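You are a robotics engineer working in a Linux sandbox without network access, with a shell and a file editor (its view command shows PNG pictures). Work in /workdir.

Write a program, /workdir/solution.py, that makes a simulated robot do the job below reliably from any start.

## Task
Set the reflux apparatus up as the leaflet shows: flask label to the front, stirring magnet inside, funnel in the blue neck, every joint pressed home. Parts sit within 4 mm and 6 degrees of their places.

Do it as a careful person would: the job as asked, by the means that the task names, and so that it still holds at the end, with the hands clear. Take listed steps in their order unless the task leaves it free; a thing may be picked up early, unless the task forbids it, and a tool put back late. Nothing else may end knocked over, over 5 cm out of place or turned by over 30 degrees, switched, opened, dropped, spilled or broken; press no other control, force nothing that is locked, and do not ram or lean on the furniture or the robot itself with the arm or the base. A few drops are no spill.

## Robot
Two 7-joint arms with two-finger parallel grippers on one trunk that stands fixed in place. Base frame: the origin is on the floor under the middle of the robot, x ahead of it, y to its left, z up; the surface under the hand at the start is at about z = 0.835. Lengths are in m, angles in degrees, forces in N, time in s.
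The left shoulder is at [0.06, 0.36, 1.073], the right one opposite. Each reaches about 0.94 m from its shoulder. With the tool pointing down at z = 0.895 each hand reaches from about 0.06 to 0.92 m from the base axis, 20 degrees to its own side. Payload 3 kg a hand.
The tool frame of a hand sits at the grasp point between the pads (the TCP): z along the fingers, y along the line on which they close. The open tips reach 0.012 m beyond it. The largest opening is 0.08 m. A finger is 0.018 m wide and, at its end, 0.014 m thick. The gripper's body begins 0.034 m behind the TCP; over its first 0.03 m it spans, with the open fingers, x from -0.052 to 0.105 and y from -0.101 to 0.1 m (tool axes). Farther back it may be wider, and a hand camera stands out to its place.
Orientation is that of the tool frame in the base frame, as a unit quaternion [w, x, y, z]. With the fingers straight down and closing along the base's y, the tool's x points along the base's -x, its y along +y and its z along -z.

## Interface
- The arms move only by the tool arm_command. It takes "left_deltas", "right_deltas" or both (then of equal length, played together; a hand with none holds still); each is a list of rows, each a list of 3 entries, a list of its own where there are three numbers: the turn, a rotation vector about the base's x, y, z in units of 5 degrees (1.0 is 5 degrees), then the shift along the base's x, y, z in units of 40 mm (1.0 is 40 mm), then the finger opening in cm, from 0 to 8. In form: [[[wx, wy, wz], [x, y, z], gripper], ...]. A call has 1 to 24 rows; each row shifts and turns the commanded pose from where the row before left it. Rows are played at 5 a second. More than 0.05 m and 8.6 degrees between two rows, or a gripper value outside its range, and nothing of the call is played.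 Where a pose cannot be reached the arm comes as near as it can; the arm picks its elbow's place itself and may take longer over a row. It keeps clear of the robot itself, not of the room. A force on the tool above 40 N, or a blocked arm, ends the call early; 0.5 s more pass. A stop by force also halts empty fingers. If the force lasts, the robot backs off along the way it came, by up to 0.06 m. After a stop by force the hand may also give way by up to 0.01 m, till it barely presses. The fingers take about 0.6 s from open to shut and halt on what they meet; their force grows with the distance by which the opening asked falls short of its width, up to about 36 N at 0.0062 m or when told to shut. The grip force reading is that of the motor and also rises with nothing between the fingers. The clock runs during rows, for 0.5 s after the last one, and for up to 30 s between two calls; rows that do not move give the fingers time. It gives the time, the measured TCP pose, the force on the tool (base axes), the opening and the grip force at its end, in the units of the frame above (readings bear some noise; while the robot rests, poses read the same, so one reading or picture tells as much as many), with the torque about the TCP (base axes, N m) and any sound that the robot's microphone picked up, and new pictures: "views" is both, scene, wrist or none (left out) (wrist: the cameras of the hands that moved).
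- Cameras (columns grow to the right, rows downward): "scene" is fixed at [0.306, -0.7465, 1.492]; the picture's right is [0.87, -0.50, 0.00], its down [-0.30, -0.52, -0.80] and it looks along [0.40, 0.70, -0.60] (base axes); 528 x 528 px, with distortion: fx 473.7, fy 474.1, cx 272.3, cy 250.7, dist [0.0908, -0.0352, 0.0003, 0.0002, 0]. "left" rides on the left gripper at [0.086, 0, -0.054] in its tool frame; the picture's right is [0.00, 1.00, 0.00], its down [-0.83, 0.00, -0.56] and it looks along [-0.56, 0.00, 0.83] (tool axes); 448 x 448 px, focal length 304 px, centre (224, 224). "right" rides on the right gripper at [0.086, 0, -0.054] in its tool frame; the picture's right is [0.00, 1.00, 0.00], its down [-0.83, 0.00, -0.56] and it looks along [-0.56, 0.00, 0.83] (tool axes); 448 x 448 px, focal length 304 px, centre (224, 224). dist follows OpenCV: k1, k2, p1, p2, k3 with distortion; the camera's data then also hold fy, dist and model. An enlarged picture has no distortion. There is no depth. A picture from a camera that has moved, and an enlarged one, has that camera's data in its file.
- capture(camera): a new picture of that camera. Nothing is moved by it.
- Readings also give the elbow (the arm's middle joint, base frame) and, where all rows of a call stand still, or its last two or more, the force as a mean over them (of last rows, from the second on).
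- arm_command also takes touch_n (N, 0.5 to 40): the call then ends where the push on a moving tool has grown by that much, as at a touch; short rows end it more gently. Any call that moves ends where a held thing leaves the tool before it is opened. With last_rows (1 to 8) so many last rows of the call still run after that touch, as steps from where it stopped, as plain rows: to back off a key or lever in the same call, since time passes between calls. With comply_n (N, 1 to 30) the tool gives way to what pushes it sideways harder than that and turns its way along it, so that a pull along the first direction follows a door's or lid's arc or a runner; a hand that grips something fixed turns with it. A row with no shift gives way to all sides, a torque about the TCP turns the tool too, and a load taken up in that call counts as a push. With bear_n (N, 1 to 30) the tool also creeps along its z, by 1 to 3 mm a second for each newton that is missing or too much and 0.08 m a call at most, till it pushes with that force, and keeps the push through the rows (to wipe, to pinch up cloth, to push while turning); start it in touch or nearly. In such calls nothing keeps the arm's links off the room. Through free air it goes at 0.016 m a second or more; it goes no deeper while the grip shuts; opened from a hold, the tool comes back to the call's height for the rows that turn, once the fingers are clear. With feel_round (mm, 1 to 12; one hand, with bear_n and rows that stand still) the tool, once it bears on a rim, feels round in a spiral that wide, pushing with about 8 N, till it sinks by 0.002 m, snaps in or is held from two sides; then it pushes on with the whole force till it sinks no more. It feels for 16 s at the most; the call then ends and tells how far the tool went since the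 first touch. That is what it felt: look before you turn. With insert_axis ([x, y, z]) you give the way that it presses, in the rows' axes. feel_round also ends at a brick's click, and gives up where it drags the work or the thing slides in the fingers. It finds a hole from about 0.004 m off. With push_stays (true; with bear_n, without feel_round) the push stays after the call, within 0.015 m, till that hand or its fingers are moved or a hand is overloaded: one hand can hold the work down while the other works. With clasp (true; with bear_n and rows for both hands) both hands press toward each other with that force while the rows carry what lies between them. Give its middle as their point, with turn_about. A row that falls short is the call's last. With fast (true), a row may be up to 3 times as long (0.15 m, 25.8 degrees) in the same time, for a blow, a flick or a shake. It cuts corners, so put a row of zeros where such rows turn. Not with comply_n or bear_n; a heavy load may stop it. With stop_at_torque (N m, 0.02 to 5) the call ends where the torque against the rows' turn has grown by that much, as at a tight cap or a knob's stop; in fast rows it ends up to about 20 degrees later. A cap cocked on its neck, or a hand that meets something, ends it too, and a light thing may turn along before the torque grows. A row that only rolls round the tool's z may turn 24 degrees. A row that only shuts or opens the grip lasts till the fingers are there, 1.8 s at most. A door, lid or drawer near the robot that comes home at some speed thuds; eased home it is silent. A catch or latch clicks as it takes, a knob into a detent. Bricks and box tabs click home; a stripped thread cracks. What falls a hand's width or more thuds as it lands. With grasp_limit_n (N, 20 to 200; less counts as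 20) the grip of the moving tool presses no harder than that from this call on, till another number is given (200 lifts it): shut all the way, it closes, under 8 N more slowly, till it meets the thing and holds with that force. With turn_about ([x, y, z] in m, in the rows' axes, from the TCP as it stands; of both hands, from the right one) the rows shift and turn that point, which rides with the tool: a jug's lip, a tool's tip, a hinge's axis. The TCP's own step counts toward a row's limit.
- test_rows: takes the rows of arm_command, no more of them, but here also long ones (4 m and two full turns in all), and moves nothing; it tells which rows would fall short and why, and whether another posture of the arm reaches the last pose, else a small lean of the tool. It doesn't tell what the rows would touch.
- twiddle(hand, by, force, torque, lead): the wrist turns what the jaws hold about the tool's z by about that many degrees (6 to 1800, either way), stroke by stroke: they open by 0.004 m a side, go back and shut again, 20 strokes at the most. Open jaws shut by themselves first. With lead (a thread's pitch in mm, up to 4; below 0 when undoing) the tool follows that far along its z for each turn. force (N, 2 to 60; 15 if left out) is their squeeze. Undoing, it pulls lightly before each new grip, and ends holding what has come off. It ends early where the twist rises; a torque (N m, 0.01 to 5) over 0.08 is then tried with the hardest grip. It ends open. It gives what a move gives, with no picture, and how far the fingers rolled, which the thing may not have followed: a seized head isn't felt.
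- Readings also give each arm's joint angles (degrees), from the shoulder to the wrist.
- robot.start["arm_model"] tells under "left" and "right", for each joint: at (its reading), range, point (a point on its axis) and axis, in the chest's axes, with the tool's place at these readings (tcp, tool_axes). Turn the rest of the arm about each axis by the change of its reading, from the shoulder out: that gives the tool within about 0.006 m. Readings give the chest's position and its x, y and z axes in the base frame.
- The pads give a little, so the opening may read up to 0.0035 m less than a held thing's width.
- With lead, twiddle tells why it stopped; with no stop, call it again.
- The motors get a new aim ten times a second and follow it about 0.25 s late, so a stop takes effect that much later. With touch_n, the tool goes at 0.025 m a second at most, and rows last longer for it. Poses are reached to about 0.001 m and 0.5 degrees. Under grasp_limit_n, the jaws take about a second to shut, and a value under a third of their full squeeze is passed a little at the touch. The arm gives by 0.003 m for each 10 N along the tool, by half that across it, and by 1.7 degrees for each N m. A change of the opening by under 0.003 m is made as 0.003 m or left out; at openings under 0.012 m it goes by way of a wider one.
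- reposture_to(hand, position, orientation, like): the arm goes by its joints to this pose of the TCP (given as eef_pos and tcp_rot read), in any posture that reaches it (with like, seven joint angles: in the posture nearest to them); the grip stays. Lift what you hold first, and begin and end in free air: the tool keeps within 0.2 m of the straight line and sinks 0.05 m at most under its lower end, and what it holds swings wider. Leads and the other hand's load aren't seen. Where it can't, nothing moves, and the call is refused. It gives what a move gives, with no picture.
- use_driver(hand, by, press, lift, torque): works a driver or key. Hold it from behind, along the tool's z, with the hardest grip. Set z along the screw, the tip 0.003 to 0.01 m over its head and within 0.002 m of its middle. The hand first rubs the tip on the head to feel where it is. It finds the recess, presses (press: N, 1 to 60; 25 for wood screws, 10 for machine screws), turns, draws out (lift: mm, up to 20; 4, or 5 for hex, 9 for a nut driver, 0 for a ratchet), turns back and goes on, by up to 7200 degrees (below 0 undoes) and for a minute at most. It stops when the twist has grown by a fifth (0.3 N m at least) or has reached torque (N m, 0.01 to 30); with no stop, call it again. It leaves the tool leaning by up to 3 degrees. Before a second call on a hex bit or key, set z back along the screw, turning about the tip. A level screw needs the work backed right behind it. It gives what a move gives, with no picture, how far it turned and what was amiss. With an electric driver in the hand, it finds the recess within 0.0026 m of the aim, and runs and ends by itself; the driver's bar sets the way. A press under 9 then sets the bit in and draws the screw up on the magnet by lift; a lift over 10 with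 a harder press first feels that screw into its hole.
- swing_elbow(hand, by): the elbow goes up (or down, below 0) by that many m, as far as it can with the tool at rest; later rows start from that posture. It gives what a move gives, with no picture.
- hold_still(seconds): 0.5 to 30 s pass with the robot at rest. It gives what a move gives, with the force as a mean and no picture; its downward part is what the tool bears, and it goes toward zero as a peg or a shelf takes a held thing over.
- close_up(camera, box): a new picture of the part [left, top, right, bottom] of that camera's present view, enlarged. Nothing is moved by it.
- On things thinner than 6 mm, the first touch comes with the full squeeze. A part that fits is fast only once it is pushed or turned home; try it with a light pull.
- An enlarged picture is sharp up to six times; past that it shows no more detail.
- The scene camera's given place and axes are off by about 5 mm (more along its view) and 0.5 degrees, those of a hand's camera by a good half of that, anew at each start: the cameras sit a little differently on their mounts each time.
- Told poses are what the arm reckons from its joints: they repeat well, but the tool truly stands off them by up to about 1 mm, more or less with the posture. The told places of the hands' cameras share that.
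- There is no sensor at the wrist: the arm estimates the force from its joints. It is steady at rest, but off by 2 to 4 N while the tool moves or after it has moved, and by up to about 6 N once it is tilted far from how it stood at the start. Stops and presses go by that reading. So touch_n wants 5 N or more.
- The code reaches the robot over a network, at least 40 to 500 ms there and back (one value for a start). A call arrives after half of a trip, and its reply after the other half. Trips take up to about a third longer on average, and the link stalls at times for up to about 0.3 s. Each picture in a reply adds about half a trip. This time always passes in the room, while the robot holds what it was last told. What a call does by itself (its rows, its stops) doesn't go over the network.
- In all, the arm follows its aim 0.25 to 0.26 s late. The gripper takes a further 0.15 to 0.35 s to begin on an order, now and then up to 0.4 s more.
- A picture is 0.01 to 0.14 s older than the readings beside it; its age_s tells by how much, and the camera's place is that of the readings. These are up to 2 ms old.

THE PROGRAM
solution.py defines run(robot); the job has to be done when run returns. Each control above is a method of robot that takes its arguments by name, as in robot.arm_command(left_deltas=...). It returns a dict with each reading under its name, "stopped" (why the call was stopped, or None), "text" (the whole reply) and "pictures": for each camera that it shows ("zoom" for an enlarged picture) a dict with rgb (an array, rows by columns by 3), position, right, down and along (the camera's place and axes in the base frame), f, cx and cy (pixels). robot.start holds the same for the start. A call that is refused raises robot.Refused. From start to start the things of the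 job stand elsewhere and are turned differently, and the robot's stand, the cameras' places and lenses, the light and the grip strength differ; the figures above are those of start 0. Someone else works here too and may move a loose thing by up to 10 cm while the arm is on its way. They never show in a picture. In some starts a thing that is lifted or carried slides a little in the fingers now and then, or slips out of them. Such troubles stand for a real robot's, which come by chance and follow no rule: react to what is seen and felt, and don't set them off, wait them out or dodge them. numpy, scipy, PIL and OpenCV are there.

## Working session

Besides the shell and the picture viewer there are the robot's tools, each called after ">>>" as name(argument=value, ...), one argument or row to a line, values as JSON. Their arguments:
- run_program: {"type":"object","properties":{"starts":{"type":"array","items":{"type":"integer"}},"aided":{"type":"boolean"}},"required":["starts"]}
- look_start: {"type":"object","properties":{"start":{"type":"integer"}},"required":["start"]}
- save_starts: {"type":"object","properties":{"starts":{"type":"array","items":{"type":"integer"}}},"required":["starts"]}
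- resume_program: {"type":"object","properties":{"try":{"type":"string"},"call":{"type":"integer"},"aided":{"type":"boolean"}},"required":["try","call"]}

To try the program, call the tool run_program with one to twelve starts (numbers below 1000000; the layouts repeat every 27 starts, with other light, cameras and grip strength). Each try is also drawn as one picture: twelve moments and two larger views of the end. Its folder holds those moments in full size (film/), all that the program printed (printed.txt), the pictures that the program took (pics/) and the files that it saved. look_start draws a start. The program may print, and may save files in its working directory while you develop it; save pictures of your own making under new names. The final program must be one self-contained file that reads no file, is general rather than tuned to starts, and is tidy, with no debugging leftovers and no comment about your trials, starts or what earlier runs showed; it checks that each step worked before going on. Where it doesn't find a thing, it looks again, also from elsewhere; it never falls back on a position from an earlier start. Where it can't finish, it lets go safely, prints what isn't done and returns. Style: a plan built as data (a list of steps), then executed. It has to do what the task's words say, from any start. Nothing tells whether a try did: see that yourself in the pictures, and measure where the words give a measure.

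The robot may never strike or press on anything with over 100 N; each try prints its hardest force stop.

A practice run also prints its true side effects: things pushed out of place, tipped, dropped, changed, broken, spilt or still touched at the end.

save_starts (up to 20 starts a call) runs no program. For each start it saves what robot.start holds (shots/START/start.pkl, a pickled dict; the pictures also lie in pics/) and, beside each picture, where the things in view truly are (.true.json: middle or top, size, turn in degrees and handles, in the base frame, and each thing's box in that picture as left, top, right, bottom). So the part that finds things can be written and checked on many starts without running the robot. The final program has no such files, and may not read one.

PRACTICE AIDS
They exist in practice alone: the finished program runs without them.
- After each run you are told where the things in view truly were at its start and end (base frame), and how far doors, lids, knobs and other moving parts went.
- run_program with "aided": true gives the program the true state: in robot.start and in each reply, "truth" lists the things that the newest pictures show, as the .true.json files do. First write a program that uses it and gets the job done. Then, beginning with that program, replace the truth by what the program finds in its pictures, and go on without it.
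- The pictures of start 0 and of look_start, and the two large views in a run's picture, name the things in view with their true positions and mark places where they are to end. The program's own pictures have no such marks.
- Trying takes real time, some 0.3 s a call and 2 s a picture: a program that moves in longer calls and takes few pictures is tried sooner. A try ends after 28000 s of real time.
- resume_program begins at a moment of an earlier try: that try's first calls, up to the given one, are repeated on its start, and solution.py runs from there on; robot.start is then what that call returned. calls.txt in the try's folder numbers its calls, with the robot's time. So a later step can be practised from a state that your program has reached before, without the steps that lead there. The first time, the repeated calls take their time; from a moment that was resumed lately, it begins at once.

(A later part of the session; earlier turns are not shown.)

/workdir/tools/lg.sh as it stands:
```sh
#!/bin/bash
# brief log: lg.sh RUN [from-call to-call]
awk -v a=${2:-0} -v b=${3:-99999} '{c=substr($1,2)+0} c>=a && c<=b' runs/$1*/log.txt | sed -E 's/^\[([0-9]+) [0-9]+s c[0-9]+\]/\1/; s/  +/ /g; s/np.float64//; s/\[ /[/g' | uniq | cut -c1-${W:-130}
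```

>>> run_program(
  starts=[42,43,44,45,46,47,48,49,50,51,52,53],
  aided=true,
)

```text
start 42: the program ran to its end; ended at 1814 s after 1147 calls; force stops 0; side effects: none; picture: runs/037_start42/film.png
truly, at the start (base frame, m): heating block middle [0.661, -0.177, 0.864], turned 108.0 degrees; stirring magnet middle [0.625, -0.54, 0.868], turned -90.0 degrees; dial thermometer middle [0.833, -0.262, 0.845], turned -180.0 degrees; three-neck flask middle [0.643, 0.029, 0.902], turned -49.0 degrees; thermometer adaptor middle [0.796, -0.356, 0.845], turned -61.0 degrees; rubber sleeve middle [0.623, -0.494, 0.872], turned -75.0 degrees; stem thermometer middle [0.776, 0.151, 0.925], turned -90.0 degrees; dropping funnel middle [0.733, -0.36, 0.917], turned -90.0 degrees; funnel stopper middle [0.925, -0.537, 0.845], turned 71.0 degrees; coil condenser middle [0.812, -0.08, 0.848], turned 174.0 degrees; drying tube middle [0.665, -0.393, 0.847], turned -84.0 degrees; vented bung middle [0.822, -0.473, 0.845], turned -124.0 degrees; bench balance tare key middle [0.703, 0.371, 0.939], slid to -0.0 (shut 0.0, open 0.002); bench balance middle [0.83, 0.455, 0.918], turned -90.0 degrees; leaflet middle [0.977, -0.269, 0.968], turned -85.0 degrees
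truly, at the end (base frame, m): heating block middle [0.674, -0.141, 0.864], turned -91.0 degrees; stirring magnet middle [0.676, -0.141, 0.851], turned -94.0 degrees; dial thermometer middle [0.618, -0.191, 0.886], turned 177.0 degrees; three-neck flask middle [0.676, -0.141, 0.911], turned -91.0 degrees; thermometer adaptor middle [0.675, -0.179, 0.968], turned -69.0 degrees; rubber sleeve middle [0.675, -0.179, 0.992], turned 132.0 degrees; stem thermometer middle [0.675, -0.179, 0.96], turned -172.0 degrees; dropping funnel middle [0.674, -0.103, 1.014], turned -91.0 degrees; funnel stopper middle [0.677, -0.103, 1.08], turned 103.0 degrees; coil condenser middle [0.685, -0.139, 1.035], turned -80.0 degrees; drying tube middle [0.676, -0.141, 1.143], turned -55.0 degrees; vented bung middle [0.676, -0.141, 1.189], turned -138.0 degrees; bench balance tare key middle [0.703, 0.371, 0.939], slid to -0.0 (shut 0.0, open 0.002)
truly, parts that move: bench balance tare key slides from 0 (shut) to 2 (open) mm: -0 at the start, -0 to -0 on the way, -0 at the end; spares drawer slides from 0 (shut) to 350 (open) mm: 0 at the start, 0 to 0 on the way, 0 at the end; weighing drawer slides from 0 (shut) to 350 (open) mm: 0 at the start, 0 to 0 on the way, 0 at the end

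start 43: the program ran to its end; ended at 1630 s after 1036 calls; force stops 0; side effects: none; picture: runs/037_start43/film.png
truly, at the start (base frame, m): heating block middle [0.787, -0.068, 0.864], turned 167.0 degrees; stirring magnet middle [0.636, -0.458, 0.868], turned 127.0 degrees; dial thermometer middle [0.602, 0.23, 0.852], turned -129.0 degrees; three-neck flask middle [0.715, 0.149, 0.902], turned -95.0 degrees; thermometer adaptor middle [0.671, 0.015, 0.845], turned -94.0 degrees; rubber sleeve middle [0.614, -0.413, 0.872], turned -87.0 degrees; stem thermometer middle [0.776, 0.251, 0.925], turned -90.0 degrees; dropping funnel middle [0.738, -0.365, 0.903], turned 80.0 degrees; funnel stopper middle [0.66, -0.338, 0.845], turned -72.0 degrees; coil condenser middle [0.589, -0.13, 0.848], turned -161.0 degrees; drying tube middle [0.803, -0.188, 0.847], turned 1.0 degrees; vented bung middle [0.615, 0.021, 0.845], turned 9.0 degrees
truly, at the end (base frame, m): heating block middle [0.738, -0.089, 0.864], turned -91.0 degrees; stirring magnet middle [0.739, -0.089, 0.851], turned -88.0 degrees; dial thermometer middle [0.68, -0.141, 0.886], turned 90.0 degrees; three-neck flask middle [0.74, -0.089, 0.911], turned -91.0 degrees; thermometer adaptor middle [0.739, -0.127, 0.968], turned -71.0 degrees; rubber sleeve middle [0.739, -0.127, 0.992], turned 99.0 degrees; stem thermometer middle [0.739, -0.127, 0.96], turned 179.0 degrees; dropping funnel middle [0.738, -0.051, 1.014], turned -91.0 degrees; funnel stopper middle [0.74, -0.051, 1.08], turned -151.0 degrees; coil condenser middle [0.749, -0.089, 1.035], turned -92.0 degrees; drying tube middle [0.74, -0.089, 1.143], turned -115.0 degrees; vented bung middle [0.74, -0.089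, 1.189], turned 81.0 degrees; bench balance tare key middle [0.703, 0.471, 0.939], slid to -0.0 (shut 0.0, open 0.002)
truly, parts that move: bench balance tare key slides from 0 (shut) to 2 (open) mm: -0 at the start, -0 to -0 on the way, -0 at the end; spares drawer slides from 0 (shut) to 350 (open) mm: 0 at the start, 0 to 0 on the way, 0 at the end

start 44: the program ran to its end; ended at 2148 s after 1289 calls; force stops 0; side effects: none; picture: runs/037_start44/film.png
truly, at the start (base frame, m): heating block middle [0.777, -0.047, 0.864], turned 57.0 degrees; stirring magnet middle [0.614, -0.401, 0.868], turned -65.0 degrees; dial thermometer middle [0.71, 0.36, 0.852], turned 63.0 degrees; three-neck flask middle [0.679, 0.164, 0.884], turned -5.0 degrees; thermometer adaptor middle [0.827, -0.356, 0.845], turned -18.0 degrees; rubber sleeve middle [0.617, -0.319, 0.872], turned 27.0 degrees; stem thermometer middle [0.776, 0.301, 0.925], turned -90.0 degrees; dropping funnel middle [0.733, -0.21, 0.917], turned -90.0 degrees; funnel stopper middle [0.652, -0.011, 0.845], turned 56.0 degrees; coil condenser middle [0.68, -0.274, 0.848], turned 0.0 degrees; drying tube middle [0.781, -0.396, 0.847], turned 86.0 degrees; vented bung middle [0.611, 0.054, 0.845], turned 142.0 degrees; bench balance tare key middle [0.703, 0.521, 0.939], slid to -0.0 (shut 0.0, open 0.002)
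truly, at the end (base frame, m): heating block middle [0.735, 0.003, 0.864], turned -89.0 degrees; dial thermometer middle [0.679, -0.049, 0.886], turned 168.0 degrees; three-neck flask middle [0.737, 0.003, 0.911], turned -91.0 degrees; thermometer adaptor middle [0.736, -0.035, 0.968], turned -131.0 degrees; rubber sleeve middle [0.736, -0.035, 0.992], turned -137.0 degrees; stem thermometer middle [0.736, -0.035, 0.96], turned -42.0 degrees; dropping funnel middle [0.735, 0.041, 1.014], turned -94.0 degrees; coil condenser middle [0.746, 0.003, 1.035], turned -91.0 degrees; drying tube middle [0.737, 0.003, 1.143], turned -121.0 degrees; vented bung middle [0.737, 0.003, 1.189], turned -119.0 degrees
truly, parts that move: bench balance tare key slides from 0 (shut) to 2 (open) mm: -0 at the start, -0 to -0 on the way, -0 at the end; spares drawer slides from 0 (shut) to 350 (open) mm: 0 at the start, 0 to 0 on the way, 0 at the end; weighing drawer slides from 0 (shut) to 350 (open) mm: 0 at the start, 0 to 0 on the way, 0 at the end

start 45: the program ran to its end; ended at 2253 s after 1473 calls; force stops 0; side effects: none; picture: runs/037_start45/film.png
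truly, at the start (base frame, m): heating block middle [0.577, -0.244, 0.864], turned 106.0 degrees; stirring magnet middle [0.575, -0.59, 0.868], turned -90.0 degrees; dial thermometer middle [0.618, 0.183, 0.852], turned -84.0 degrees; three-neck flask middle [0.592, -0.038, 0.902], turned -96.0 degrees; thermometer adaptor middle [0.795, -0.46, 0.845], turned -66.0 degrees; rubber sleeve middle [0.566, -0.544, 0.872], turned -85.0 degrees; stem thermometer middle [0.726, 0.101, 0.925], turned -90.0 degrees; dropping funnel middle [0.683, -0.41, 0.917], turned -90.0 degrees; funnel stopper middle [0.707, -0.335, 0.845], turned -49.0 degrees; coil condenser middle [0.792, -0.252, 0.848], turned 150.0 degrees; drying tube middle [0.721, -0.246, 0.847], turned -179.0 degrees; vented bung middle [0.784, -0.394, 0.845], turned 49.0 degrees; bench balance tare key middle [0.653, 0.321, 0.939], slid to -0.0 (shut 0.0, open 0.002); bench balance middle [0.78, 0.405, 0.918], turned -90.0 degrees
truly, at the end (base frame, m): heating block middle [0.686, -0.163, 0.864], turned -92.0 degrees; stirring magnet middle [0.689, -0.176, 0.851], turned 69.0 degrees; dial thermometer middle [0.629, -0.213, 0.886], turned 89.0 degrees; three-neck flask middle [0.688, -0.163, 0.911], turned -89.0 degrees; thermometer adaptor middle [0.688, -0.201, 0.968], turned -122.0 degrees; rubber sleeve middle [0.688, -0.201, 0.992], turned 74.0 degrees; stem thermometer middle [0.688, -0.201, 0.96], turned 129.0 degrees; dropping funnel middle [0.684, -0.125, 1.014], turned -89.0 degrees; funnel stopper middle [0.687, -0.125, 1.08], turned -118.0 degrees; coil condenser middle [0.697, -0.163, 1.035], turned -89.0 degrees; drying tube middle [0.688, -0.163, 1.143], turned -112.0 degrees; vented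 bung middle [0.688, -0.163, 1.189], turned 104.0 degrees
truly, parts that move: bench balance tare key slides from 0 (shut) to 2 (open) mm: -0 at the start, -0 to -0 on the way, -0 at the end; weighing drawer slides from 0 (shut) to 350 (open) mm: 0 at the start, 0 to 0 on the way, 0 at the end; spares drawer slides from 0 (shut) to 350 (open) mm: 0 at the start, 0 to 0 on the way, 0 at the end

start 46: the program ran to its end; ended at 2946 s after 1592 calls; force stops 0; side effects: none; picture: runs/037_start46/film.png
truly, at the start (base frame, m): heating block middle [0.787, -0.058, 0.864], turned 23.0 degrees; stirring magnet middle [0.625, -0.39, 0.868], turned -90.0 degrees; dial thermometer middle [0.797, 0.098, 0.852], turned -88.0 degrees; three-neck flask middle [0.648, 0.168, 0.884], turned -8.0 degrees; thermometer adaptor middle [0.678, -0.297, 0.845], turned -116.0 degrees; rubber sleeve middle [0.615, -0.35, 0.872], turned -85.0 degrees; stem thermometer middle [0.776, 0.301, 0.925], turned -90.0 degrees; dropping funnel middle [0.733, -0.21, 0.917], turned -90.0 degrees; funnel stopper middle [0.811, -0.334, 0.845], turned -120.0 degrees; coil condenser middle [0.561, -0.152, 0.848], turned -178.0 degrees; drying tube middle [0.832, -0.249, 0.847], turned -9.0 degrees; vented bung middle [0.58, 0.038, 0.845], turned 166.0 degrees; bench balance tare key middle [0.703, 0.521, 0.939], slid to -0.0 (shut 0.0, open 0.002); leaflet middle [0.993, -0.225, 0.968], turned -89.0 degrees
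truly, at the end (base frame, m): heating block middle [0.652, 0.005, 0.864], turned -90.0 degrees; dial thermometer middle [0.596, -0.048, 0.886], turned 99.0 degrees; three-neck flask middle [0.654, 0.005, 0.911], turned -88.0 degrees; thermometer adaptor middle [0.655, -0.033, 0.968], turned -118.0 degrees; rubber sleeve middle [0.655, -0.033, 0.992], turned 57.0 degrees; stem thermometer middle [0.655, -0.033, 0.96], turned -39.0 degrees; dropping funnel middle [0.65, 0.043, 1.014], turned -89.0 degrees; funnel stopper middle [0.653, 0.043, 1.08], turned -131.0 degrees; coil condenser middle [0.663, 0.006, 1.035], turned -89.0 degrees; drying tube middle [0.654, 0.005, 1.143], turned -45.0 degrees; vented bung middle [0.654, 0.005, 1.189], turned 5.0 degrees; bench balance tare key middle [0.703, 0.521, 0.939], slid to -0.0 (shut 0.0, open 0.002)
truly, parts that move: bench balance tare key slides from 0 (shut) to 2 (open) mm: -0 at the start, -0 to -0 on the way, -0 at the end; weighing drawer slides from 0 (shut) to 350 (open) mm: 0 at the start, 0 to 0 on the way, 0 at the end; spares drawer slides from 0 (shut) to 350 (open) mm: 0 at the start, 0 to 0 on the way, 0 at the end

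start 47: the program ran to its end; ended at 3228 s after 2012 calls; force stops 1, the hardest at 40 N; side effects: none; picture: runs/037_start47/film.png
truly, at the start (base frame, m): heating block middle [0.834, -0.076, 0.864], turned 176.0 degrees; stirring magnet middle [0.625, -0.54, 0.868], turned -90.0 degrees; dial thermometer middle [0.71, 0.191, 0.852], turned -100.0 degrees; three-neck flask middle [0.681, -0.002, 0.902], turned -74.0 degrees; thermometer adaptor middle [0.838, -0.225, 0.845], turned 141.0 degrees; rubber sleeve middle [0.636, -0.491, 0.872], turned -93.0 degrees; stem thermometer middle [0.776, 0.151, 0.925], turned -90.0 degrees; dropping funnel middle [0.733, -0.36, 0.917], turned -90.0 degrees; funnel stopper middle [0.831, -0.547, 0.845], turned -33.0 degrees; coil condenser middle [0.571, -0.462, 0.848], turned 2.0 degrees; drying tube middle [0.688, -0.464, 0.847], turned 95.0 degrees; vented bung middle [0.699, -0.172, 0.845], turned 2.0 degrees; bench balance tare key middle [0.703, 0.371, 0.939], slid to -0.0 (shut 0.0, open 0.002)
truly, at the end (base frame, m): heating block middle [0.676, -0.167, 0.864], turned -94.0 degrees; stirring magnet middle [0.674, -0.182, 0.851], turned 58.0 degrees; dial thermometer middle [0.617, -0.214, 0.886], turned 128.0 degrees; three-neck flask middle [0.678, -0.168, 0.911], turned -93.0 degrees; thermometer adaptor middle [0.676, -0.206, 0.968], turned -138.0 degrees; rubber sleeve middle [0.676, -0.206, 0.992], turned -98.0 degrees; stem thermometer middle [0.676, -0.206, 0.96], turned 174.0 degrees; dropping funnel middle [0.677, -0.129, 1.014], turned -98.0 degrees; coil condenser middle [0.687, -0.168, 1.035], turned -95.0 degrees; drying tube middle [0.678, -0.168, 1.143],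 turned -71.0 degrees; vented bung middle [0.678, -0.168, 1.189], turned 130.0 degrees; bench balance tare key middle [0.703, 0.371, 0.939], slid to -0.0 (shut 0.0, open 0.002)
truly, parts that move: bench balance tare key slides from 0 (shut) to 2 (open) mm: -0 at the start, -0 to -0 on the way, -0 at the end; weighing drawer slides from 0 (shut) to 350 (open) mm: 0 at the start, 0 to 0 on the way, 0 at the end; spares drawer slides from 0 (shut) to 350 (open) mm: 0 at the start, 0 to 0 on the way, 0 at the end
Not done, because a joint has not been heard to snap home: e

start 48: the program ran to its end; ended at 1830 s after 1030 calls; force stops 0; side effects: none; picture: runs/037_start48/film.png
truly, at the start (base frame, m): heating block middle [0.688, -0.211, 0.864], turned -24.0 degrees; stirring magnet middle [0.575, -0.59, 0.868], turned -90.0 degrees; dial thermometer middle [0.753, -0.032, 0.852], turned -67.0 degrees; three-neck flask middle [0.573, -0.04, 0.902], turned -80.0 degrees; thermometer adaptor middle [0.804, -0.438, 0.845], turned -60.0 degrees; rubber sleeve middle [0.571, -0.545, 0.872], turned -90.0 degrees; stem thermometer middle [0.726, 0.101, 0.925], turned -90.0 degrees; dropping funnel middle [0.698, -0.342, 0.849], turned -104.0 degrees; funnel stopper middle [0.631, -0.488, 0.845], turned 168.0 degrees; coil condenser middle [0.799, -0.605, 0.851], turned 133.0 degrees; drying tube middle [0.559, -0.266, 0.847], turned 46.0 degrees; vented bung middle [0.727, -0.553, 0.845], turned -61.0 degrees
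truly, at the end (base frame, m): heating block middle [0.705, -0.131, 0.864], turned -89.0 degrees; dial thermometer middle [0.65, -0.184, 0.886], turned 139.0 degrees; three-neck flask middle [0.706, -0.131, 0.911], turned -90.0 degrees; thermometer adaptor middle [0.706, -0.169, 0.968], turned -79.0 degrees; rubber sleeve middle [0.706, -0.169, 0.992], turned 26.0 degrees; stem thermometer middle [0.706, -0.169, 0.96], turned -72.0 degrees; dropping funnel middle [0.704, -0.093, 1.014], turned -90.0 degrees; funnel stopper middle [0.706, -0.093, 1.08], turned 129.0 degrees; coil condenser middle [0.715, -0.131, 1.035], turned -90.0 degrees; drying tube middle [0.706, -0.131, 1.143], turned 160.0 degrees; vented bung middle [0.706, -0.131, 1.189], turned -42.0 degrees
truly, parts that move: bench balance tare key slides from 0 (shut) to 2 (open) mm: -0 at the start, -0 to -0 on the way, -0 at the end; weighing drawer slides from 0 (shut) to 350 (open) mm: 0 at the start, 0 to 0 on the way, 0 at the end; spares drawer slides from 0 (shut) to 350 (open) mm: 0 at the start, 0 to 0 on the way, 0 at the end

start 49: the program ran to its end; ended at 917 s after 520 calls; force stops 0; side effects: none; picture: runs/037_start49/film.png
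truly, at the start (base frame, m): heating block middle [0.764, -0.023, 0.864], turned -93.0 degrees; stirring magnet middle [0.625, -0.39, 0.868], turned -90.0 degrees; dial thermometer middle [0.879, 0.158, 0.852], turned -45.0 degrees; three-neck flask middle [0.641, 0.196, 0.884], turned 102.0 degrees; thermometer adaptor middle [0.583, -0.143, 0.845], turned -180.0 degrees; rubber sleeve middle [0.628, -0.334, 0.872], turned -81.0 degrees; stem thermometer middle [0.776, 0.301, 0.925], turned -90.0 degrees; dropping funnel middle [0.578, -0.287, 0.861], turned 125.0 degrees; funnel stopper middle [0.595, -0.059, 0.845], turned 94.0 degrees; coil condenser middle [0.702, -0.136, 0.848], turned 83.0 degrees; drying tube middle [0.778, -0.353, 0.847], turned -90.0 degrees; vented bung middle [0.624, 0.002, 0.845], turned -32.0 degrees; bench balance tare key middle [0.703, 0.521, 0.939], slid to -0.0 (shut 0.0, open 0.002)
truly, at the end (base frame, m): heating block middle [0.756, 0.045, 0.864], turned -90.0 degrees; stirring magnet middle [0.625, -0.39, 0.868], turned -90.0 degrees; dial thermometer middle [0.626, 0.112, 0.845], turned -93.0 degrees; three-neck flask middle [0.757, 0.045, 0.911], turned -89.0 degrees; thermometer adaptor middle [0.583, -0.143, 0.845], turned -180.0 degrees; rubber sleeve middle [0.628, -0.334, 0.872], turned -81.0 degrees; stem thermometer middle [0.776, 0.301, 0.925], turned -90.0 degrees; dropping funnel middle [0.578, -0.287, 0.861], turned 125.0 degrees; funnel stopper middle [0.595, -0.059, 0.845], turned 94.0 degrees; coil condenser middle [0.702, -0.136, 0.848], turned 83.0 degrees; drying tube middle [0.778, -0.353, 0.847], turned -90.0 degrees; vented bung middle [0.624, 0.002, 0.845], turned -32.0 degrees; bench balance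 tare key middle [0.703, 0.521, 0.939], slid to -0.0 (shut 0.0, open 0.002)
truly, parts that move: bench balance tare key slides from 0 (shut) to 2 (open) mm: -0 at the start, -0 to -0 on the way, -0 at the end; spares drawer slides from 0 (shut) to 350 (open) mm: 0 at the start, 0 to 0 on the way, 0 at the end
Not done, because the dial does not go into the block: dial

start 50: the program ran to its end; ended at 966 s after 465 calls; force stops 0; side effects: none; picture: runs/037_start50/film.png
truly, at the start (base frame, m): heating block middle [0.881, 0.113, 0.864], turned -54.0 degrees; stirring magnet middle [0.625, -0.39, 0.868], turned -90.0 degrees; dial thermometer middle [0.688, 0.022, 0.844], turned 108.0 degrees; three-neck flask middle [0.657, 0.144, 0.884], turned -40.0 degrees; thermometer adaptor middle [0.799, -0.397, 0.845], turned 41.0 degrees; rubber sleeve middle [0.636, -0.34, 0.872], turned -90.0 degrees; stem thermometer middle [0.776, 0.301, 0.925], turned -90.0 degrees; dropping funnel middle [0.733, -0.21, 0.917], turned -90.0 degrees; funnel stopper middle [0.694, -0.26, 0.845], turned 65.0 degrees; coil condenser middle [0.754, -0.103, 0.848], turned 39.0 degrees; drying tube middle [0.577, -0.309, 0.847], turned -161.0 degrees; vented bung middle [0.841, -0.232, 0.845], turned -66.0 degrees; bench balance tare key middle [0.703, 0.521, 0.939], slid to -0.0 (shut 0.0, open 0.002); bench balance middle [0.83, 0.605, 0.918], turned -90.0 degrees
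truly, at the end (base frame, m): heating block middle [0.674, 0.069, 0.864], turned -88.0 degrees; stirring magnet middle [0.625, -0.39, 0.868], turned -90.0 degrees; dial thermometer middle [0.619, 0.016, 0.886], turned -82.0 degrees; three-neck flask middle [0.676, 0.069, 0.911], turned -90.0 degrees; thermometer adaptor middle [0.799, -0.397, 0.845], turned 41.0 degrees; rubber sleeve middle [0.636, -0.34, 0.872], turned -90.0 degrees; stem thermometer middle [0.776, 0.301, 0.925], turned -90.0 degrees; dropping funnel middle [0.733, -0.21, 0.917], turned -90.0 degrees; funnel stopper middle [0.694, -0.26, 0.845], turned 65.0 degrees; coil condenser middle [0.754, -0.103, 0.848], turned 39.0 degrees; drying tube middle [0.577, -0.309, 0.847], turned -161.0 degrees; vented bung middle [0.841, -0.232, 0.845], turned -66.0 degrees
truly, parts that move: bench balance tare key slides from 0 (shut) to 2 (open) mm: -0 at the start, -0 to -0 on the way, -0 at the end; weighing drawer slides from 0 (shut) to 350 (open) mm: 0 at the start, 0 to 0 on the way, 0 at the end; spares drawer slides from 0 (shut) to 350 (open) mm: 0 at the start, 0 to 0 on the way, 0 at the end
Not done, because the fingers cannot get at the magnet: stir

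start 51: the program ran to its end; ended at 1515 s after 889 calls; force stops 0; side effects: none; picture: runs/037_start51/film.png
truly, at the start (base frame, m): heating block middle [0.703, -0.05, 0.864], turned -3.0 degrees; stirring magnet middle [0.611, -0.378, 0.868], turned -8.0 degrees; dial thermometer middle [0.856, 0.086, 0.852], turned -137.0 degrees; three-neck flask middle [0.69, 0.153, 0.884], turned -173.0 degrees; thermometer adaptor middle [0.675, -0.185, 0.845], turned 8.0 degrees; rubber sleeve middle [0.628, -0.326, 0.872], turned -63.0 degrees; stem thermometer middle [0.776, 0.301, 0.925], turned -90.0 degrees; dropping funnel middle [0.733, -0.21, 0.917], turned -90.0 degrees; funnel stopper middle [0.876, -0.135, 0.845], turned -9.0 degrees; coil condenser middle [0.807, -0.282, 0.848], turned 165.0 degrees; drying tube middle [0.728, -0.153, 0.847], turned -7.0 degrees; vented bung middle [0.578, -0.119, 0.845], turned 127.0 degrees; bench balance tare key middle [0.703, 0.521, 0.939], slid to -0.0 (shut 0.0, open 0.002)
truly, at the end (base frame, m): heating block middle [0.632, 0.009, 0.864], turned -90.0 degrees; stirring magnet middle [0.63, 0.007, 0.851], turned 89.0 degrees; dial thermometer middle [0.576, -0.042, 0.886], turned 99.0 degrees; three-neck flask middle [0.633, 0.01, 0.911], turned -90.0 degrees; thermometer adaptor middle [0.633, -0.028, 0.968], turned -50.0 degrees; rubber sleeve middle [0.633, -0.028, 0.992], turned -5.0 degrees; stem thermometer middle [0.633, -0.028, 0.96], turned -159.0 degrees; dropping funnel middle [0.631, 0.048, 1.014], turned -91.0 degrees; funnel stopper middle [0.633, 0.048, 1.08], turned -81.0 degrees; coil condenser middle [0.642, 0.009, 1.035], turned -90.0 degrees; drying tube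 middle [0.633, 0.01, 1.143], turned -111.0 degrees; vented bung middle [0.633, 0.01, 1.189], turned -71.0 degrees
truly, parts that move: bench balance tare key slides from 0 (shut) to 2 (open) mm: -0 at the start, -0 to -0 on the way, -0 at the end; spares drawer slides from 0 (shut) to 350 (open) mm: 0 at the start, 0 to 0 on the way, 0 at the end

start 52: the program ran to its end; ended at 1547 s after 921 calls; force stops 0; side effects: none; picture: runs/037_start52/film.png
truly, at the start (base frame, m): heating block middle [0.789, -0.165, 0.864], turned 3.0 degrees; stirring magnet middle [0.619, -0.554, 0.868], turned 11.0 degrees; dial thermometer middle [0.683, 0.231, 0.852], turned -114.0 degrees; three-neck flask middle [0.656, -0.001, 0.884], turned 88.0 degrees; thermometer adaptor middle [0.813, -0.555, 0.845], turned 75.0 degrees; rubber sleeve middle [0.631, -0.484, 0.872], turned -96.0 degrees; stem thermometer middle [0.776, 0.151, 0.925], turned -90.0 degrees; dropping funnel middle [0.733, -0.36, 0.917], turned -90.0 degrees; funnel stopper middle [0.811, -0.339, 0.845], turned -55.0 degrees; coil condenser middle [0.586, -0.16, 0.848], turned 62.0 degrees; drying tube middle [0.828, -0.402, 0.847], turned 26.0 degrees; vented bung middle [0.603, -0.26, 0.845], turned 72.0 degrees; bench balance tare key middle [0.703, 0.371, 0.939], slid to -0.0 (shut 0.0, open 0.002)
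truly, at the end (base frame, m): heating block middle [0.716, -0.087, 0.864], turned -90.0 degrees; dial thermometer middle [0.661, -0.138, 0.886], turned 177.0 degrees; three-neck flask middle [0.718, -0.087, 0.911], turned -91.0 degrees; thermometer adaptor middle [0.717, -0.125, 0.968], turned -109.0 degrees; rubber sleeve middle [0.717, -0.125, 0.992], turned -66.0 degrees; stem thermometer middle [0.717, -0.125, 0.96], turned 166.0 degrees; dropping funnel middle [0.716, -0.049, 1.014], turned -90.0 degrees; funnel stopper middle [0.719, -0.049, 1.08], turned 114.0 degrees; coil condenser middle [0.727, -0.086, 1.035], turned -88.0 degrees; drying tube middle [0.718, -0.087, 1.143], turned -71.0 degrees; vented bung middle [0.718, -0.087, 1.189], turned 107.0 degrees; bench balance tare key middle [0.703, 0.371, 0.939], slid to -0.0 (shut 0.0, open 0.002)
truly, parts that move: bench balance tare key slides from 0 (shut) to 2 (open) mm: -0 at the start, -0 to -0 on the way, -0 at the end; weighing drawer slides from 0 (shut) to 350 (open) mm: 0 at the start, 0 to 0 on the way, 0 at the end; spares drawer slides from 0 (shut) to 350 (open) mm: 0 at the start, 0 to 0 on the way, 0 at the end

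start 53: the program ran to its end; ended at 1549 s after 1033 calls; force stops 0; side effects: none; picture: runs/037_start53/film.png
truly, at the start (base frame, m): heating block middle [0.711, -0.071, 0.864], turned 92.0 degrees; stirring magnet middle [0.625, -0.44, 0.868], turned -90.0 degrees; dial thermometer middle [0.602, 0.125, 0.852], turned -147.0 degrees; three-neck flask middle [0.742, 0.123, 0.884], turned -176.0 degrees; thermometer adaptor middle [0.814, -0.395, 0.845], turned -59.0 degrees; rubber sleeve middle [0.621, -0.389, 0.872], turned -89.0 degrees; stem thermometer middle [0.776, 0.251, 0.925], turned -90.0 degrees; dropping funnel middle [0.715, -0.172, 0.849], turned 112.0 degrees; funnel stopper middle [0.683, -0.466, 0.845], turned -138.0 degrees; coil condenser middle [0.668, -0.364, 0.918], turned -169.0 degrees; drying tube middle [0.794, -0.177, 0.847], turned 68.0 degrees; vented bung middle [0.66, -0.274, 0.845], turned 92.0 degrees; bench balance tare key middle [0.703, 0.471, 0.939], slid to -0.0 (shut 0.0, open 0.002); bench balance middle [0.83, 0.555, 0.918], turned -90.0 degrees
truly, at the end (base frame, m): heating block middle [0.674, -0.019, 0.864], turned -90.0 degrees; stirring magnet middle [0.682, -0.02, 0.851], turned -60.0 degrees; dial thermometer middle [0.617, -0.072, 0.886], turned 89.0 degrees; three-neck flask middle [0.676, -0.019, 0.911], turned -90.0 degrees; thermometer adaptor middle [0.676, -0.058, 0.968], turned -120.0 degrees; rubber sleeve middle [0.676, -0.058, 0.992], turned 28.0 degrees; stem thermometer middle [0.676, -0.058, 0.96], turned -117.0 degrees; dropping funnel middle [0.673, 0.019, 1.014], turned -91.0 degrees; funnel stopper middle [0.675, 0.019, 1.08], turned 160.0 degrees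; coil condenser middle [0.685, -0.019, 1.035], turned -86.0 degrees; drying tube middle [0.676, -0.019, 1.143], turned 145.0 degrees; vented bung middle [0.676, -0.019, 1.189], turned -113.0 degrees
truly, parts that move: bench balance tare key slides from 0 (shut) to 2 (open) mm: -0 at the start, -0 to -0 on the way, -0 at the end; weighing drawer slides from 0 (shut) to 350 (open) mm: 0 at the start, 0 to 0 on the way, 0 at the end; spares drawer slides from 0 (shut) to 350 (open) mm: 0 at the start, 0 to 0 on the way, 0 at the end
```

```bash
cd /workdir; cat tools/sm.sh; for s in 42 43 44 45 46 47 48 49 50 51 52 53; do echo "== $s $(grep END runs/037_start$s/log.txt)"; grep '!!' runs/037_start$s/log.txt | sed 's/ [0-9]*s c[0-9]*\] !! /]/; s/Trouble //' | cut -c1-62 | tr '\n' ';' | cut -c1-1100; echo; done
```

```text
#!/bin/bash
# sm.sh RUN [from to]: short log
W=${W:-130} tools/lg.sh "$@" | grep -vE ' refit | gw | search | host | held | sunk | inserted | lined |HEARD'
== 42 [1147 1814s c473] END real 3095s open 0 rss 292
[119]the condenser is not where it was;[740]Unseen the funnel is not where it was;[752]Unseen the funnel is not where it was;[856]Replan the plan no longer fits;[893]Unseen the flask is not where it was;[1000]the drying tube is not where it was;

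== 43 [1036 1630s c418] END real 2823s open 0 rss 298
[742]the stopper is not where it was;

== 44 [1289 2148s c542] END real 3331s open 0 rss 295
[113]the left arm was stopped on its way (stopped (left hand):;[113]the stopper has slipped out of the fingers;[346]the dial has slipped out of the fingers;[419]Hemmed the fingers cannot get at the magnet;[441]Hemmed the fingers cannot get at the magnet;[462]Hemmed the fingers cannot get at the magnet;[479]Hemmed the fingers cannot get at the magnet;[614]Replan the plan no longer fits;[1007]Replan the plan no longer fits;[1041]Replan the plan no longer fits;[1048]the condenser is not where it was;

== 45 [1473 2253s c471] END real 3387s open 0 rss 296
[143]the flask has slipped out of the fingers;[590]a joint has not been heard to snap home;[651]a joint has not been heard to snap home;[719]a joint has not been heard to snap home;[739]the condenser has slipped out of the fingers;[819]a joint has not been heard to snap home;[889]a joint has not been heard to snap home;[924]NoWay the left hand finds no free way;[924]NoWay the left hand finds no free way;[927]NoWay the left hand finds no free way;[930]NoWay the left hand finds no free way;[1323]a joint has not been heard to snap home;

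== 46 [1592 2945s c438] END real 3769s open 0 rss 297
[239]the flask does not snap home;[289]the flask does not snap home;[569]NoWay the left hand finds no free way;[572]NoWay the left hand finds no free way;[572]NoWay the left hand finds no free way;[575]NoWay the left hand finds no free way;[578]NoWay the left hand finds no free way;[581]NoWay the left hand finds no free way;[584]NoWay the left hand finds no free way;[669]a joint has not been heard to snap home;[729]a joint has not been heard to snap home;[951]a joint has not been heard to snap home;[1416]a joint has not been heard to snap home;[1549]a joint has not been heard to snap home;

== 47 [2012 3228s c497] END real 4078s open 1 rss 291
[560]a joint has not been heard to snap home;[636]a joint has not been heard to snap home;[669]the stopper does not go into the funnel;[682]a joint has not been heard to snap home;[758]a joint has not been heard to snap home;[779]the drying tube is not where it was;[801]the drying tube is not where it was;[879]a joint has not been heard to snap home;[1096]a joint has not been heard to snap home;[1380]a joint has not been heard to snap home;[1705]a joint has not been heard to snap home;[2007]a joint has not been heard to snap home;[2007]Not done, because a joint has not been heard to snap hom;

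== 48 [1030 1830s c330] END real 2717s open 0 rss 289
[205]the dial has moved;

== 49 [520 917s c224] END real 1778s open 0 rss 289
[242]the dial does not go into the block;[277]the dial does not go into the block;[313]the dial does not go into the block;[344]the dial does not go into the block;[382]the dial does not go into the block;[416]the dial does not go into the block;[458]the dial does not go into the block;[494]the dial does not go into the block;[494]Not done, because the dial does not go into the block: di;

== 50 [465 966s c400] END real 2220s open 0 rss 299
[165]the block is not where it was;[353]Hemmed the fingers cannot get at the magnet;[386]Hemmed the fingers cannot get at the magnet;[398]Hemmed the fingers cannot get at the magnet;[410]Hemmed the fingers cannot get at the magnet;[422]Hemmed the fingers cannot get at the magnet;[434]Hemmed the fingers cannot get at the magnet;[446]Hemmed the fingers cannot get at the magnet;[458]Hemmed the fingers cannot get at the magnet;[458]Not done, because the fingers cannot get at the magnet: s;

== 51 [889 1515s c361] END real 2671s open 0 rss 293

== 52 [920 1547s c370] END real 2746s open 0 rss 293
[84]the flask is not where it was;[251]the dial has moved;[863]NoWay reposture_to was refused (it found no way there; no;[863]NoWay the left hand finds no free way;

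== 53 [1032 1548s c385] END real 2787s open 0 rss 301
[233]Replan the plan no longer fits;[626]the stopper is not where it was;[862]the bung is not where it was;[950]NoWay reposture_to was refused (it found no way there; no;
```

```bash
cd /workdir && W=150 tools/lg.sh 037_start42 728 960 | grep -v " gw " | head -90
```

```text
740 host funnel q0.20 [0.18 0.22] [-0.4 0.1 1.1] 0.0d
740 !! Unseen the funnel is not where it was
752 host funnel q0.21 [0.16 0.26] [-0.4 0.1 0.9] 0.0d
752 !! Unseen the funnel is not where it was
764 search block 2 q0.63 m0.63 [675.2 -137.5 864.2] [-0. 0. 1.] -166 err[1 4 0] yaw+15
788 host funnel q0.49 [0.77 0.23] [9.8 -2.6 0.3] 0.0d
789 held stopper q0.37 tip [0.3 -0.9 1.5] 1.5d w22.3 err[0 0 1]
798 host funnel q0.49 [0.23 0.76] [-0.1 -0.2 0.2] 0.0d
799 held stopper q0.37 tip [-0.2 -0.1 0.2] 1.1d w22.3 err[0 0 0]
800 lined right tilt45 cost0.07 keyNone open44
803 sunk tip-seat [-0.2 0.4 23.3] 0.1d w22.3
805 inserted tip-seat [0.3 0.5 1.5] 0.1d
810 HEARD snap
811 pressed [1] locked 6 [] tip-seat [0.2 0.4 0.2] 0.3d
814 STEP condenser into the middle neck
814 take condenser right tilt16 cost0.44 key(False, 163, (75.0)) open40
835 refit condenser q0.78 0.2mm 0.5d err[-2 1 1]
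835 refit condenser q0.56 1.2mm 3.4d err[-1 1 0]
837 refit condenser q0.77 0.5mm 0.1d err[-2 1 1]
837 refit condenser q0.63 2.9mm 13.5d err[-1 0 -1]
839 refit condenser q0.79 0.3mm 0.2d err[-2 1 0]
839 refit condenser q0.64 1.4mm 6.9d err[-1 0 -1]
842 held condenser q0.76 tip [-165.7 0. 0.2] 179.9d w19.5 err[0 1 -1]
842 put_down condenser False
856 refit condenser q0.65 2.4mm 12.6d err[-2 -1 -2]
856 refit condenser q0.79 2.3mm 6.3d err[-3 0 1]
856 !! Replan the plan no longer fits
856 take condenser right tilt31 cost0.45 key(False, 160, (75.0)) open40
862 refit condenser q0.81 1.4mm 1.4d err[-2 0 1]
862 refit condenser q0.42 1.4mm 1.1d err[-5 0 1]
864 refit condenser q0.81 0.1mm 1.1d err[-2 0 1]
864 refit condenser q0.47 1.2mm 0.8d err[-1 0 2]
866 refit condenser q0.77 0.4mm 0.6d err[-2 0 1]
866 refit condenser q0.45 1.5mm 0.5d err[0 0 1]
869 held condenser q0.75 tip [-0.1 -0.2 1.5] 1.0d w19.5 err[-3 0 0]
893 host flask q0.20 [0.27 0.11 0.22 0.04] [-0.5 -0.3 -0.4] 0.6d
893 !! Unseen the flask is not where it was
904 host flask q0.35 [0.4 0.32 0.33 0.34] [-9.6 -1.4 -1. ] 1.1d
905 held condenser q0.39 tip [0.2 1.3 -0.5] 2.1d w19.5 err[0 -1 1] yaw+1
917 host flask q0.33 [0.33 0.23 0.37 0.3 ] [-0.1 0.1 -0.1] 0.5d
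918 held condenser q0.39 tip [0.1 0.6 -0.1] 3.0d w19.5 err[0 0 0] yaw+4
930 host flask q0.32 [0.36 0.26 0.33 0.24] [0. -0.1 -0.1] 0.4d
931 held condenser q0.40 tip [-0.4 0.2 -0.1] 1.9d w19.5 err[-1 0 0] yaw+2
932 lined right tilt59 cost0.01 keyNone open41
939 sunk tip-seat [0.1 1.4 28.8] 0.1d w19.5
941 inserted tip-seat [0.1 0.7 1.2] 0.1d
947 HEARD snap
948 HEARD pop
948 pressed [1, -1] locked 6 [] tip-seat [1. 0.6 -0.5] 0.1d
951 press_again flask False
```

```bash
cd /workdir && W=190 tools/lg.sh 037_start42 930 1000 | head -60; python3 tools/ov.py -s 250 037s42:740host 037s42:788host 037s42:893host 037s42:931held; cat tools/ov.py
```

```text
930 host flask q0.32 [0.36 0.26 0.33 0.24] [0. -0.1 -0.1] 0.4d
931 held condenser q0.40 tip [-0.4 0.2 -0.1] 1.9d w19.5 err[-1 0 0] yaw+2
932 lined right tilt59 cost0.01 keyNone open41
939 sunk tip-seat [0.1 1.4 28.8] 0.1d w19.5
940 gw 22.8 tip-seat [0.1 0.6 5.4] 0.2d dF [0. -0.1 1. ] F [0.3 0. 0.3] M [-0.24 -0.03 0.13] w19.5
941 gw 4.4 tip-seat [0.1 0.7 1.2] 0.1d dF [0.4 -1.1 1.1] F [0.7 -1. 0.4] M [-0.1 -0.03 0.12] w19.5
941 inserted tip-seat [0.1 0.7 1.2] 0.1d
942 gw 2.0 tip-seat [0.3 0.3 0.7] 0.1d dF [-0.2 -0.8 4.6] F [0.1 -0.7 3.9] M [-0.04 0.03 0.19] w19.5
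943 gw 2.0 tip-seat [0.3 0.6 0.7] 0.2d dF [-0.3 -0.6 7.8] F [0. -0.5 7.1] M [-0.04 0.06 0.19] w19.5
944 gw 2.0 tip-seat [0.6 0.6 0.6] 0.3d dF [-0.4 -0.4 11.6] F [-0.1 -0.3 10.9] M [-0.01 0.1 0.2 ] w19.5
945 gw 1.3 tip-seat [0.6 0.7 0.4] 0.4d dF [-0.6 -0.3 13.7] F [-0.3 -0.2 13. ] M [0.02 0.11 0.2 ] w19.5
946 gw 1.3 tip-seat [0.6 0.4 0.4] 0.4d dF [-0.8 -0.4 15.7] F [-0.5 -0.3 15. ] M [0.04 0.1 0.17] w19.5
947 HEARD snap
947 gw 1.3 tip-seat [0.4 0.5 -0.6] 0.4d dF [-2.4 -0.6 17.7] F [-2.1 -0.5 17. ] M [0.08 0.02 0.15] w19.5
948 HEARD pop
948 pressed [1, -1] locked 6 [] tip-seat [1. 0.6 -0.5] 0.1d
951 press_again flask False
965 gw 2.0 [676.1 -141.2 1111.8] dF [0.1 0. 3.6] F [0.1 1.3 3.4] M [-0.13 0.08 -0.03] w19.8
966 gw 2.0 [676.1 -141.2 1111.8] dF [-0.3 -0.2 6.9] F [-0.3 1.1 6.7] M [-0.14 0.13 -0.04] w19.8
967 gw 2.0 [676.1 -141.2 1111.8] dF [-0.6 -0.5 10. ] F [-0.6 0.8 9.8] M [-0.15 0.18 -0.03] w19.8
968 gw 1.3 [675.9 -141.5 1111.8] dF [0.2 0.7 11.6] F [0.2 2. 11.4] M [-0.1 0.2 0. ] w19.8
969 gw 1.3 [676. -141.2 1111.8] dF [-0.2 0. 13. ] F [-0.2 1.3 12.8] M [-0.13 0.21 0.02] w19.8
970 gw 1.3 [676.1 -141.2 1111.7] dF [-1.2 -0.6 16.4] F [-1.2 0.7 16.2] M [-0.14 0.24 0.03] w19.8
971 gw 1.3 [676. -141.3 1111.7] dF [0.1 1. 17.8] F [0.1 2.3 17.6] M [-0.12 0.22 -0.01] w19.8
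972 gw 1.3 [676.1 -141.2 1111.7] dF [-1.1 -0.3 19.4] F [-1.1 1. 19.2] M [-0.12 0.23 0. ] w19.8
973 HEARD snap
973 gw 1.3 [676.1 -141. 1111.8] dF [3.1 1. 22.4] F [3.1 2.3 22.2] M [-0.15 0.25 0.01] w19.8
974 pressed [1] locked 7 ['flask', 'condenser'] 
976 press_again condenser True
976 STEP drying tube onto the condenser
976 nudge drying tube right 1.97 18 101.3mm 15.0d
982 refit drying tube q0.66 1.3mm 1.6d err[0 1 2]
986 STOP arm_command stopped in row 4 ( TOUCH {'right': [0.3, 0.1, 0.7]}
988 refit drying tube q0.65 9.6mm 1.7d err[1 1 2]
988 nudge drying tube right 1.97 14 119.1mm 15.0d
992 refit drying tube q0.65 1.0mm 1.3d err[0 1 2]
998 STOP arm_command stopped in row 6 ( TOUCH {'right': [-1.2, 2.0, 0.3]}
1000 refit drying tube q0.13 3.2mm 6.6d err[8 49 1]
1000 refit drying tube q0.14 3.3mm 6.7d err[8 49 1]
1000 !! Trouble the drying tube is not where it was
import sys,glob,cv2,os,numpy as np
# ov.py [-s size] RUN:pat ...   (pat = call number, optionally followed by text)
a=sys.argv[1:];size=300
if a[0]=='-s': size=int(a[1]);a=a[2:]
if os.path.exists('/tmp/m.png'): os.remove('/tmp/m.png')
ims=[]
for x in a:
    if ':' in x: run,x=x.split(':')
    n=''.join(c for c in x if c.isdigit());t=x[len(n):]
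    fs=[f for f in sorted(glob.glob(f'/workdir/runs/{run.replace("s","_start")}/ov/*{t}*')) if int(os.path.basename(f)[:4])<=int(n)]
    f=fs[-1];im=cv2.imread(f);h=im.shape[0]
    for k in range(im.shape[1]//h):
        t=cv2.resize(im[:,k*h:(k+1)*h],(size,size),interpolation=cv2.INTER_AREA);cv2.putText(t,os.path.basename(f)[:-4],(3,12),0,0.42,(255,255,0),1);ims.append(t)
c=min(len(ims),1250//size);ims+=[ims[0]*0]*(-len(ims)%c)
cv2.imwrite('/tmp/m.png',np.vstack([np.hstack(ims[i:i+c]) for i in range(0,len(ims),c)]))
```

View /tmp/m.png

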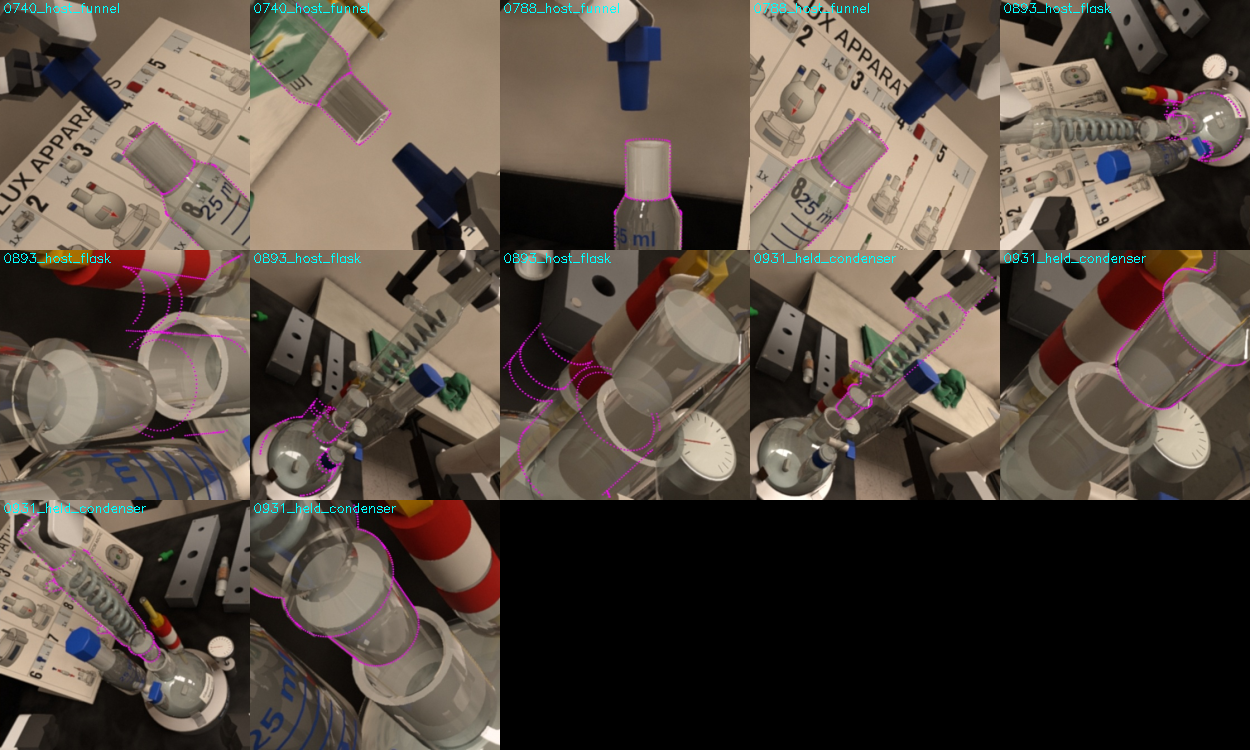

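```bash
cd /workdir && W=150 tools/lg.sh 037_start49 140 280 | head -70; python3 tools/ov.py -s 250 037s49:235host 037s49:235held
```

```text
140 HEARD snap
140 gw 1.3 tip-seat [1.3 1.6 -1.5] 0.7d dF [-2.9 1.6 25. ] F [-3.4 4.7 21. ] M [0.04 -0.23 -0.6 ] w29.8
141 pressed [1] locked 1 [] tip-seat [1.3 1.6 -1.5] 0.7d
144 STEP dial thermometer into the block's well
144 take dial left tilt15 cost0.64 key(False, 38, 0) open52
156 refit dial q0.65 0.9mm 0.2d err[1 1 0]
158 refit dial q0.64 0.1mm 0.5d err[1 1 0]
160 refit dial q0.61 0.8mm 0.5d err[0 0 0]
163 held dial q0.66 tip [-0.3 -1.1 -2.8] 1.6d w30.0 err[0 -1 -2]
163 put_down dial [707.3 215.4 854.2]
174 refit dial q0.54 6.5mm 1.0d err[-12 0 7]
174 take dial right tilt47 cost0.18 key(False, 63, 0) open52
187 refit dial q0.45 3.8mm 1.1d err[-8 -1 8]
187 refit dial q0.45 10.3mm 1.1d err[-2 -1 8]
190 refit dial q0.49 0.4mm 0.3d err[-8 0 7]
190 refit dial q0.49 0.4mm 0.5d err[-9 0 7]
192 refit dial q0.49 2.8mm 1.0d err[-11 0 7]
192 refit dial q0.50 3.1mm 0.6d err[-12 0 7]
195 held dial q0.66 tip [-3.6 -0.2 -8.6] 3.9d w29.8 err[-12 0 2]
218 host block q0.85 [0.86 0.82 0.88 nan] [0.4 0.3 -0.8] 0.1d
219 held dial q0.52 tip [6.4 4. -1.1] 7.3d w29.8 err[-1 -1 11]
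233 host block q0.84 [0.83 nan 0.85 0.83] [-0.2 -0.2 0. ] 0.0d
234 held dial q0.49 tip [-0.1 -0.4 -0.9] 0.6d w29.8 err[0 0 10]
235 lined right tilt34 cost0.00 keyNone open52
238 sunk tip-seat [-0. 0.4 35.2] 0.2d w29.8
239 STOP arm_command stopped in row 6 ( TOUCH {'right': [0.2, -1.6, 0.4]}
239 gw 29.2 tip-seat [0.2 0.3 10.9] 0.2d dF [1.1 -0.5 1.3] F [0.2 -1.6 0.4] M [-0.04 0.01 0.42] w29.8
240 STOP arm_command stopped in row 3 ( TOUCH {'right': [-0.1, -2.9, 0.0]}
240 gw 9.9 tip-seat [0.5 0.4 10.9] 0.2d dF [0.8 -1.8 0.9] F [-0.1 -2.9 0. ] M [0.03 -0.04 0.41] w29.8
241 STOP arm_command stopped in row 3 ( TOUCH {'right': [-0.7, -0.8, -1.5]}
241 gw 9.9 tip-seat [0.9 0.6 10.9] 0.1d dF [0.2 0.3 -0.6] F [-0.7 -0.8 -1.5] M [-0.06 -0.13 0.26] w29.8
242 !! Trouble the dial does not go into the block
266 host block q0.89 [0.91 0.86 0.88 nan] [0.3 0.8 0.4] 0.0d
267 held dial q0.44 tip [-0.4 0.1 0.3] 1.0d w29.8 err[1 -1 10]
268 lined right tilt34 cost0.00 keyNone open52
273 sunk tip-seat [-0.3 -0.3 35. ] 0.1d w29.8
274 STOP arm_command stopped in row 7 ( TOUCH {'right': [-0.8, -0.9, -2.1]}
274 gw 29.0 tip-seat [0.2 -0.1 10.9] 0.3d dF [0.1 -0.3 -0.8] F [-0.8 -0.9 -2.1] M [0.03 -0.19 0.21] w29.8
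275 STOP arm_command stopped in row 3 ( TOUCH {'right': [-0.7, -0.5, -2.5]}
275 gw 9.9 tip-seat [0.4 -0.1 10.9] 0.3d dF [0.2 0.1 -1.2] F [-0.7 -0.5 -2.5] M [-0.02 -0.19 0.17] w29.8
276 STOP arm_command stopped in row 3 ( TOUCH {'right': [-2.3, -0.2, -2.2]}
276 gw 9.9 tip-seat [0.3 -0.1 10.9] 0.3d dF [-1.4 0.4 -0.9] F [-2.3 -0.2 -2.2] M [-0.03 -0.31 0.14] w29.8
277 !! Trouble the dial does not go into the block
```

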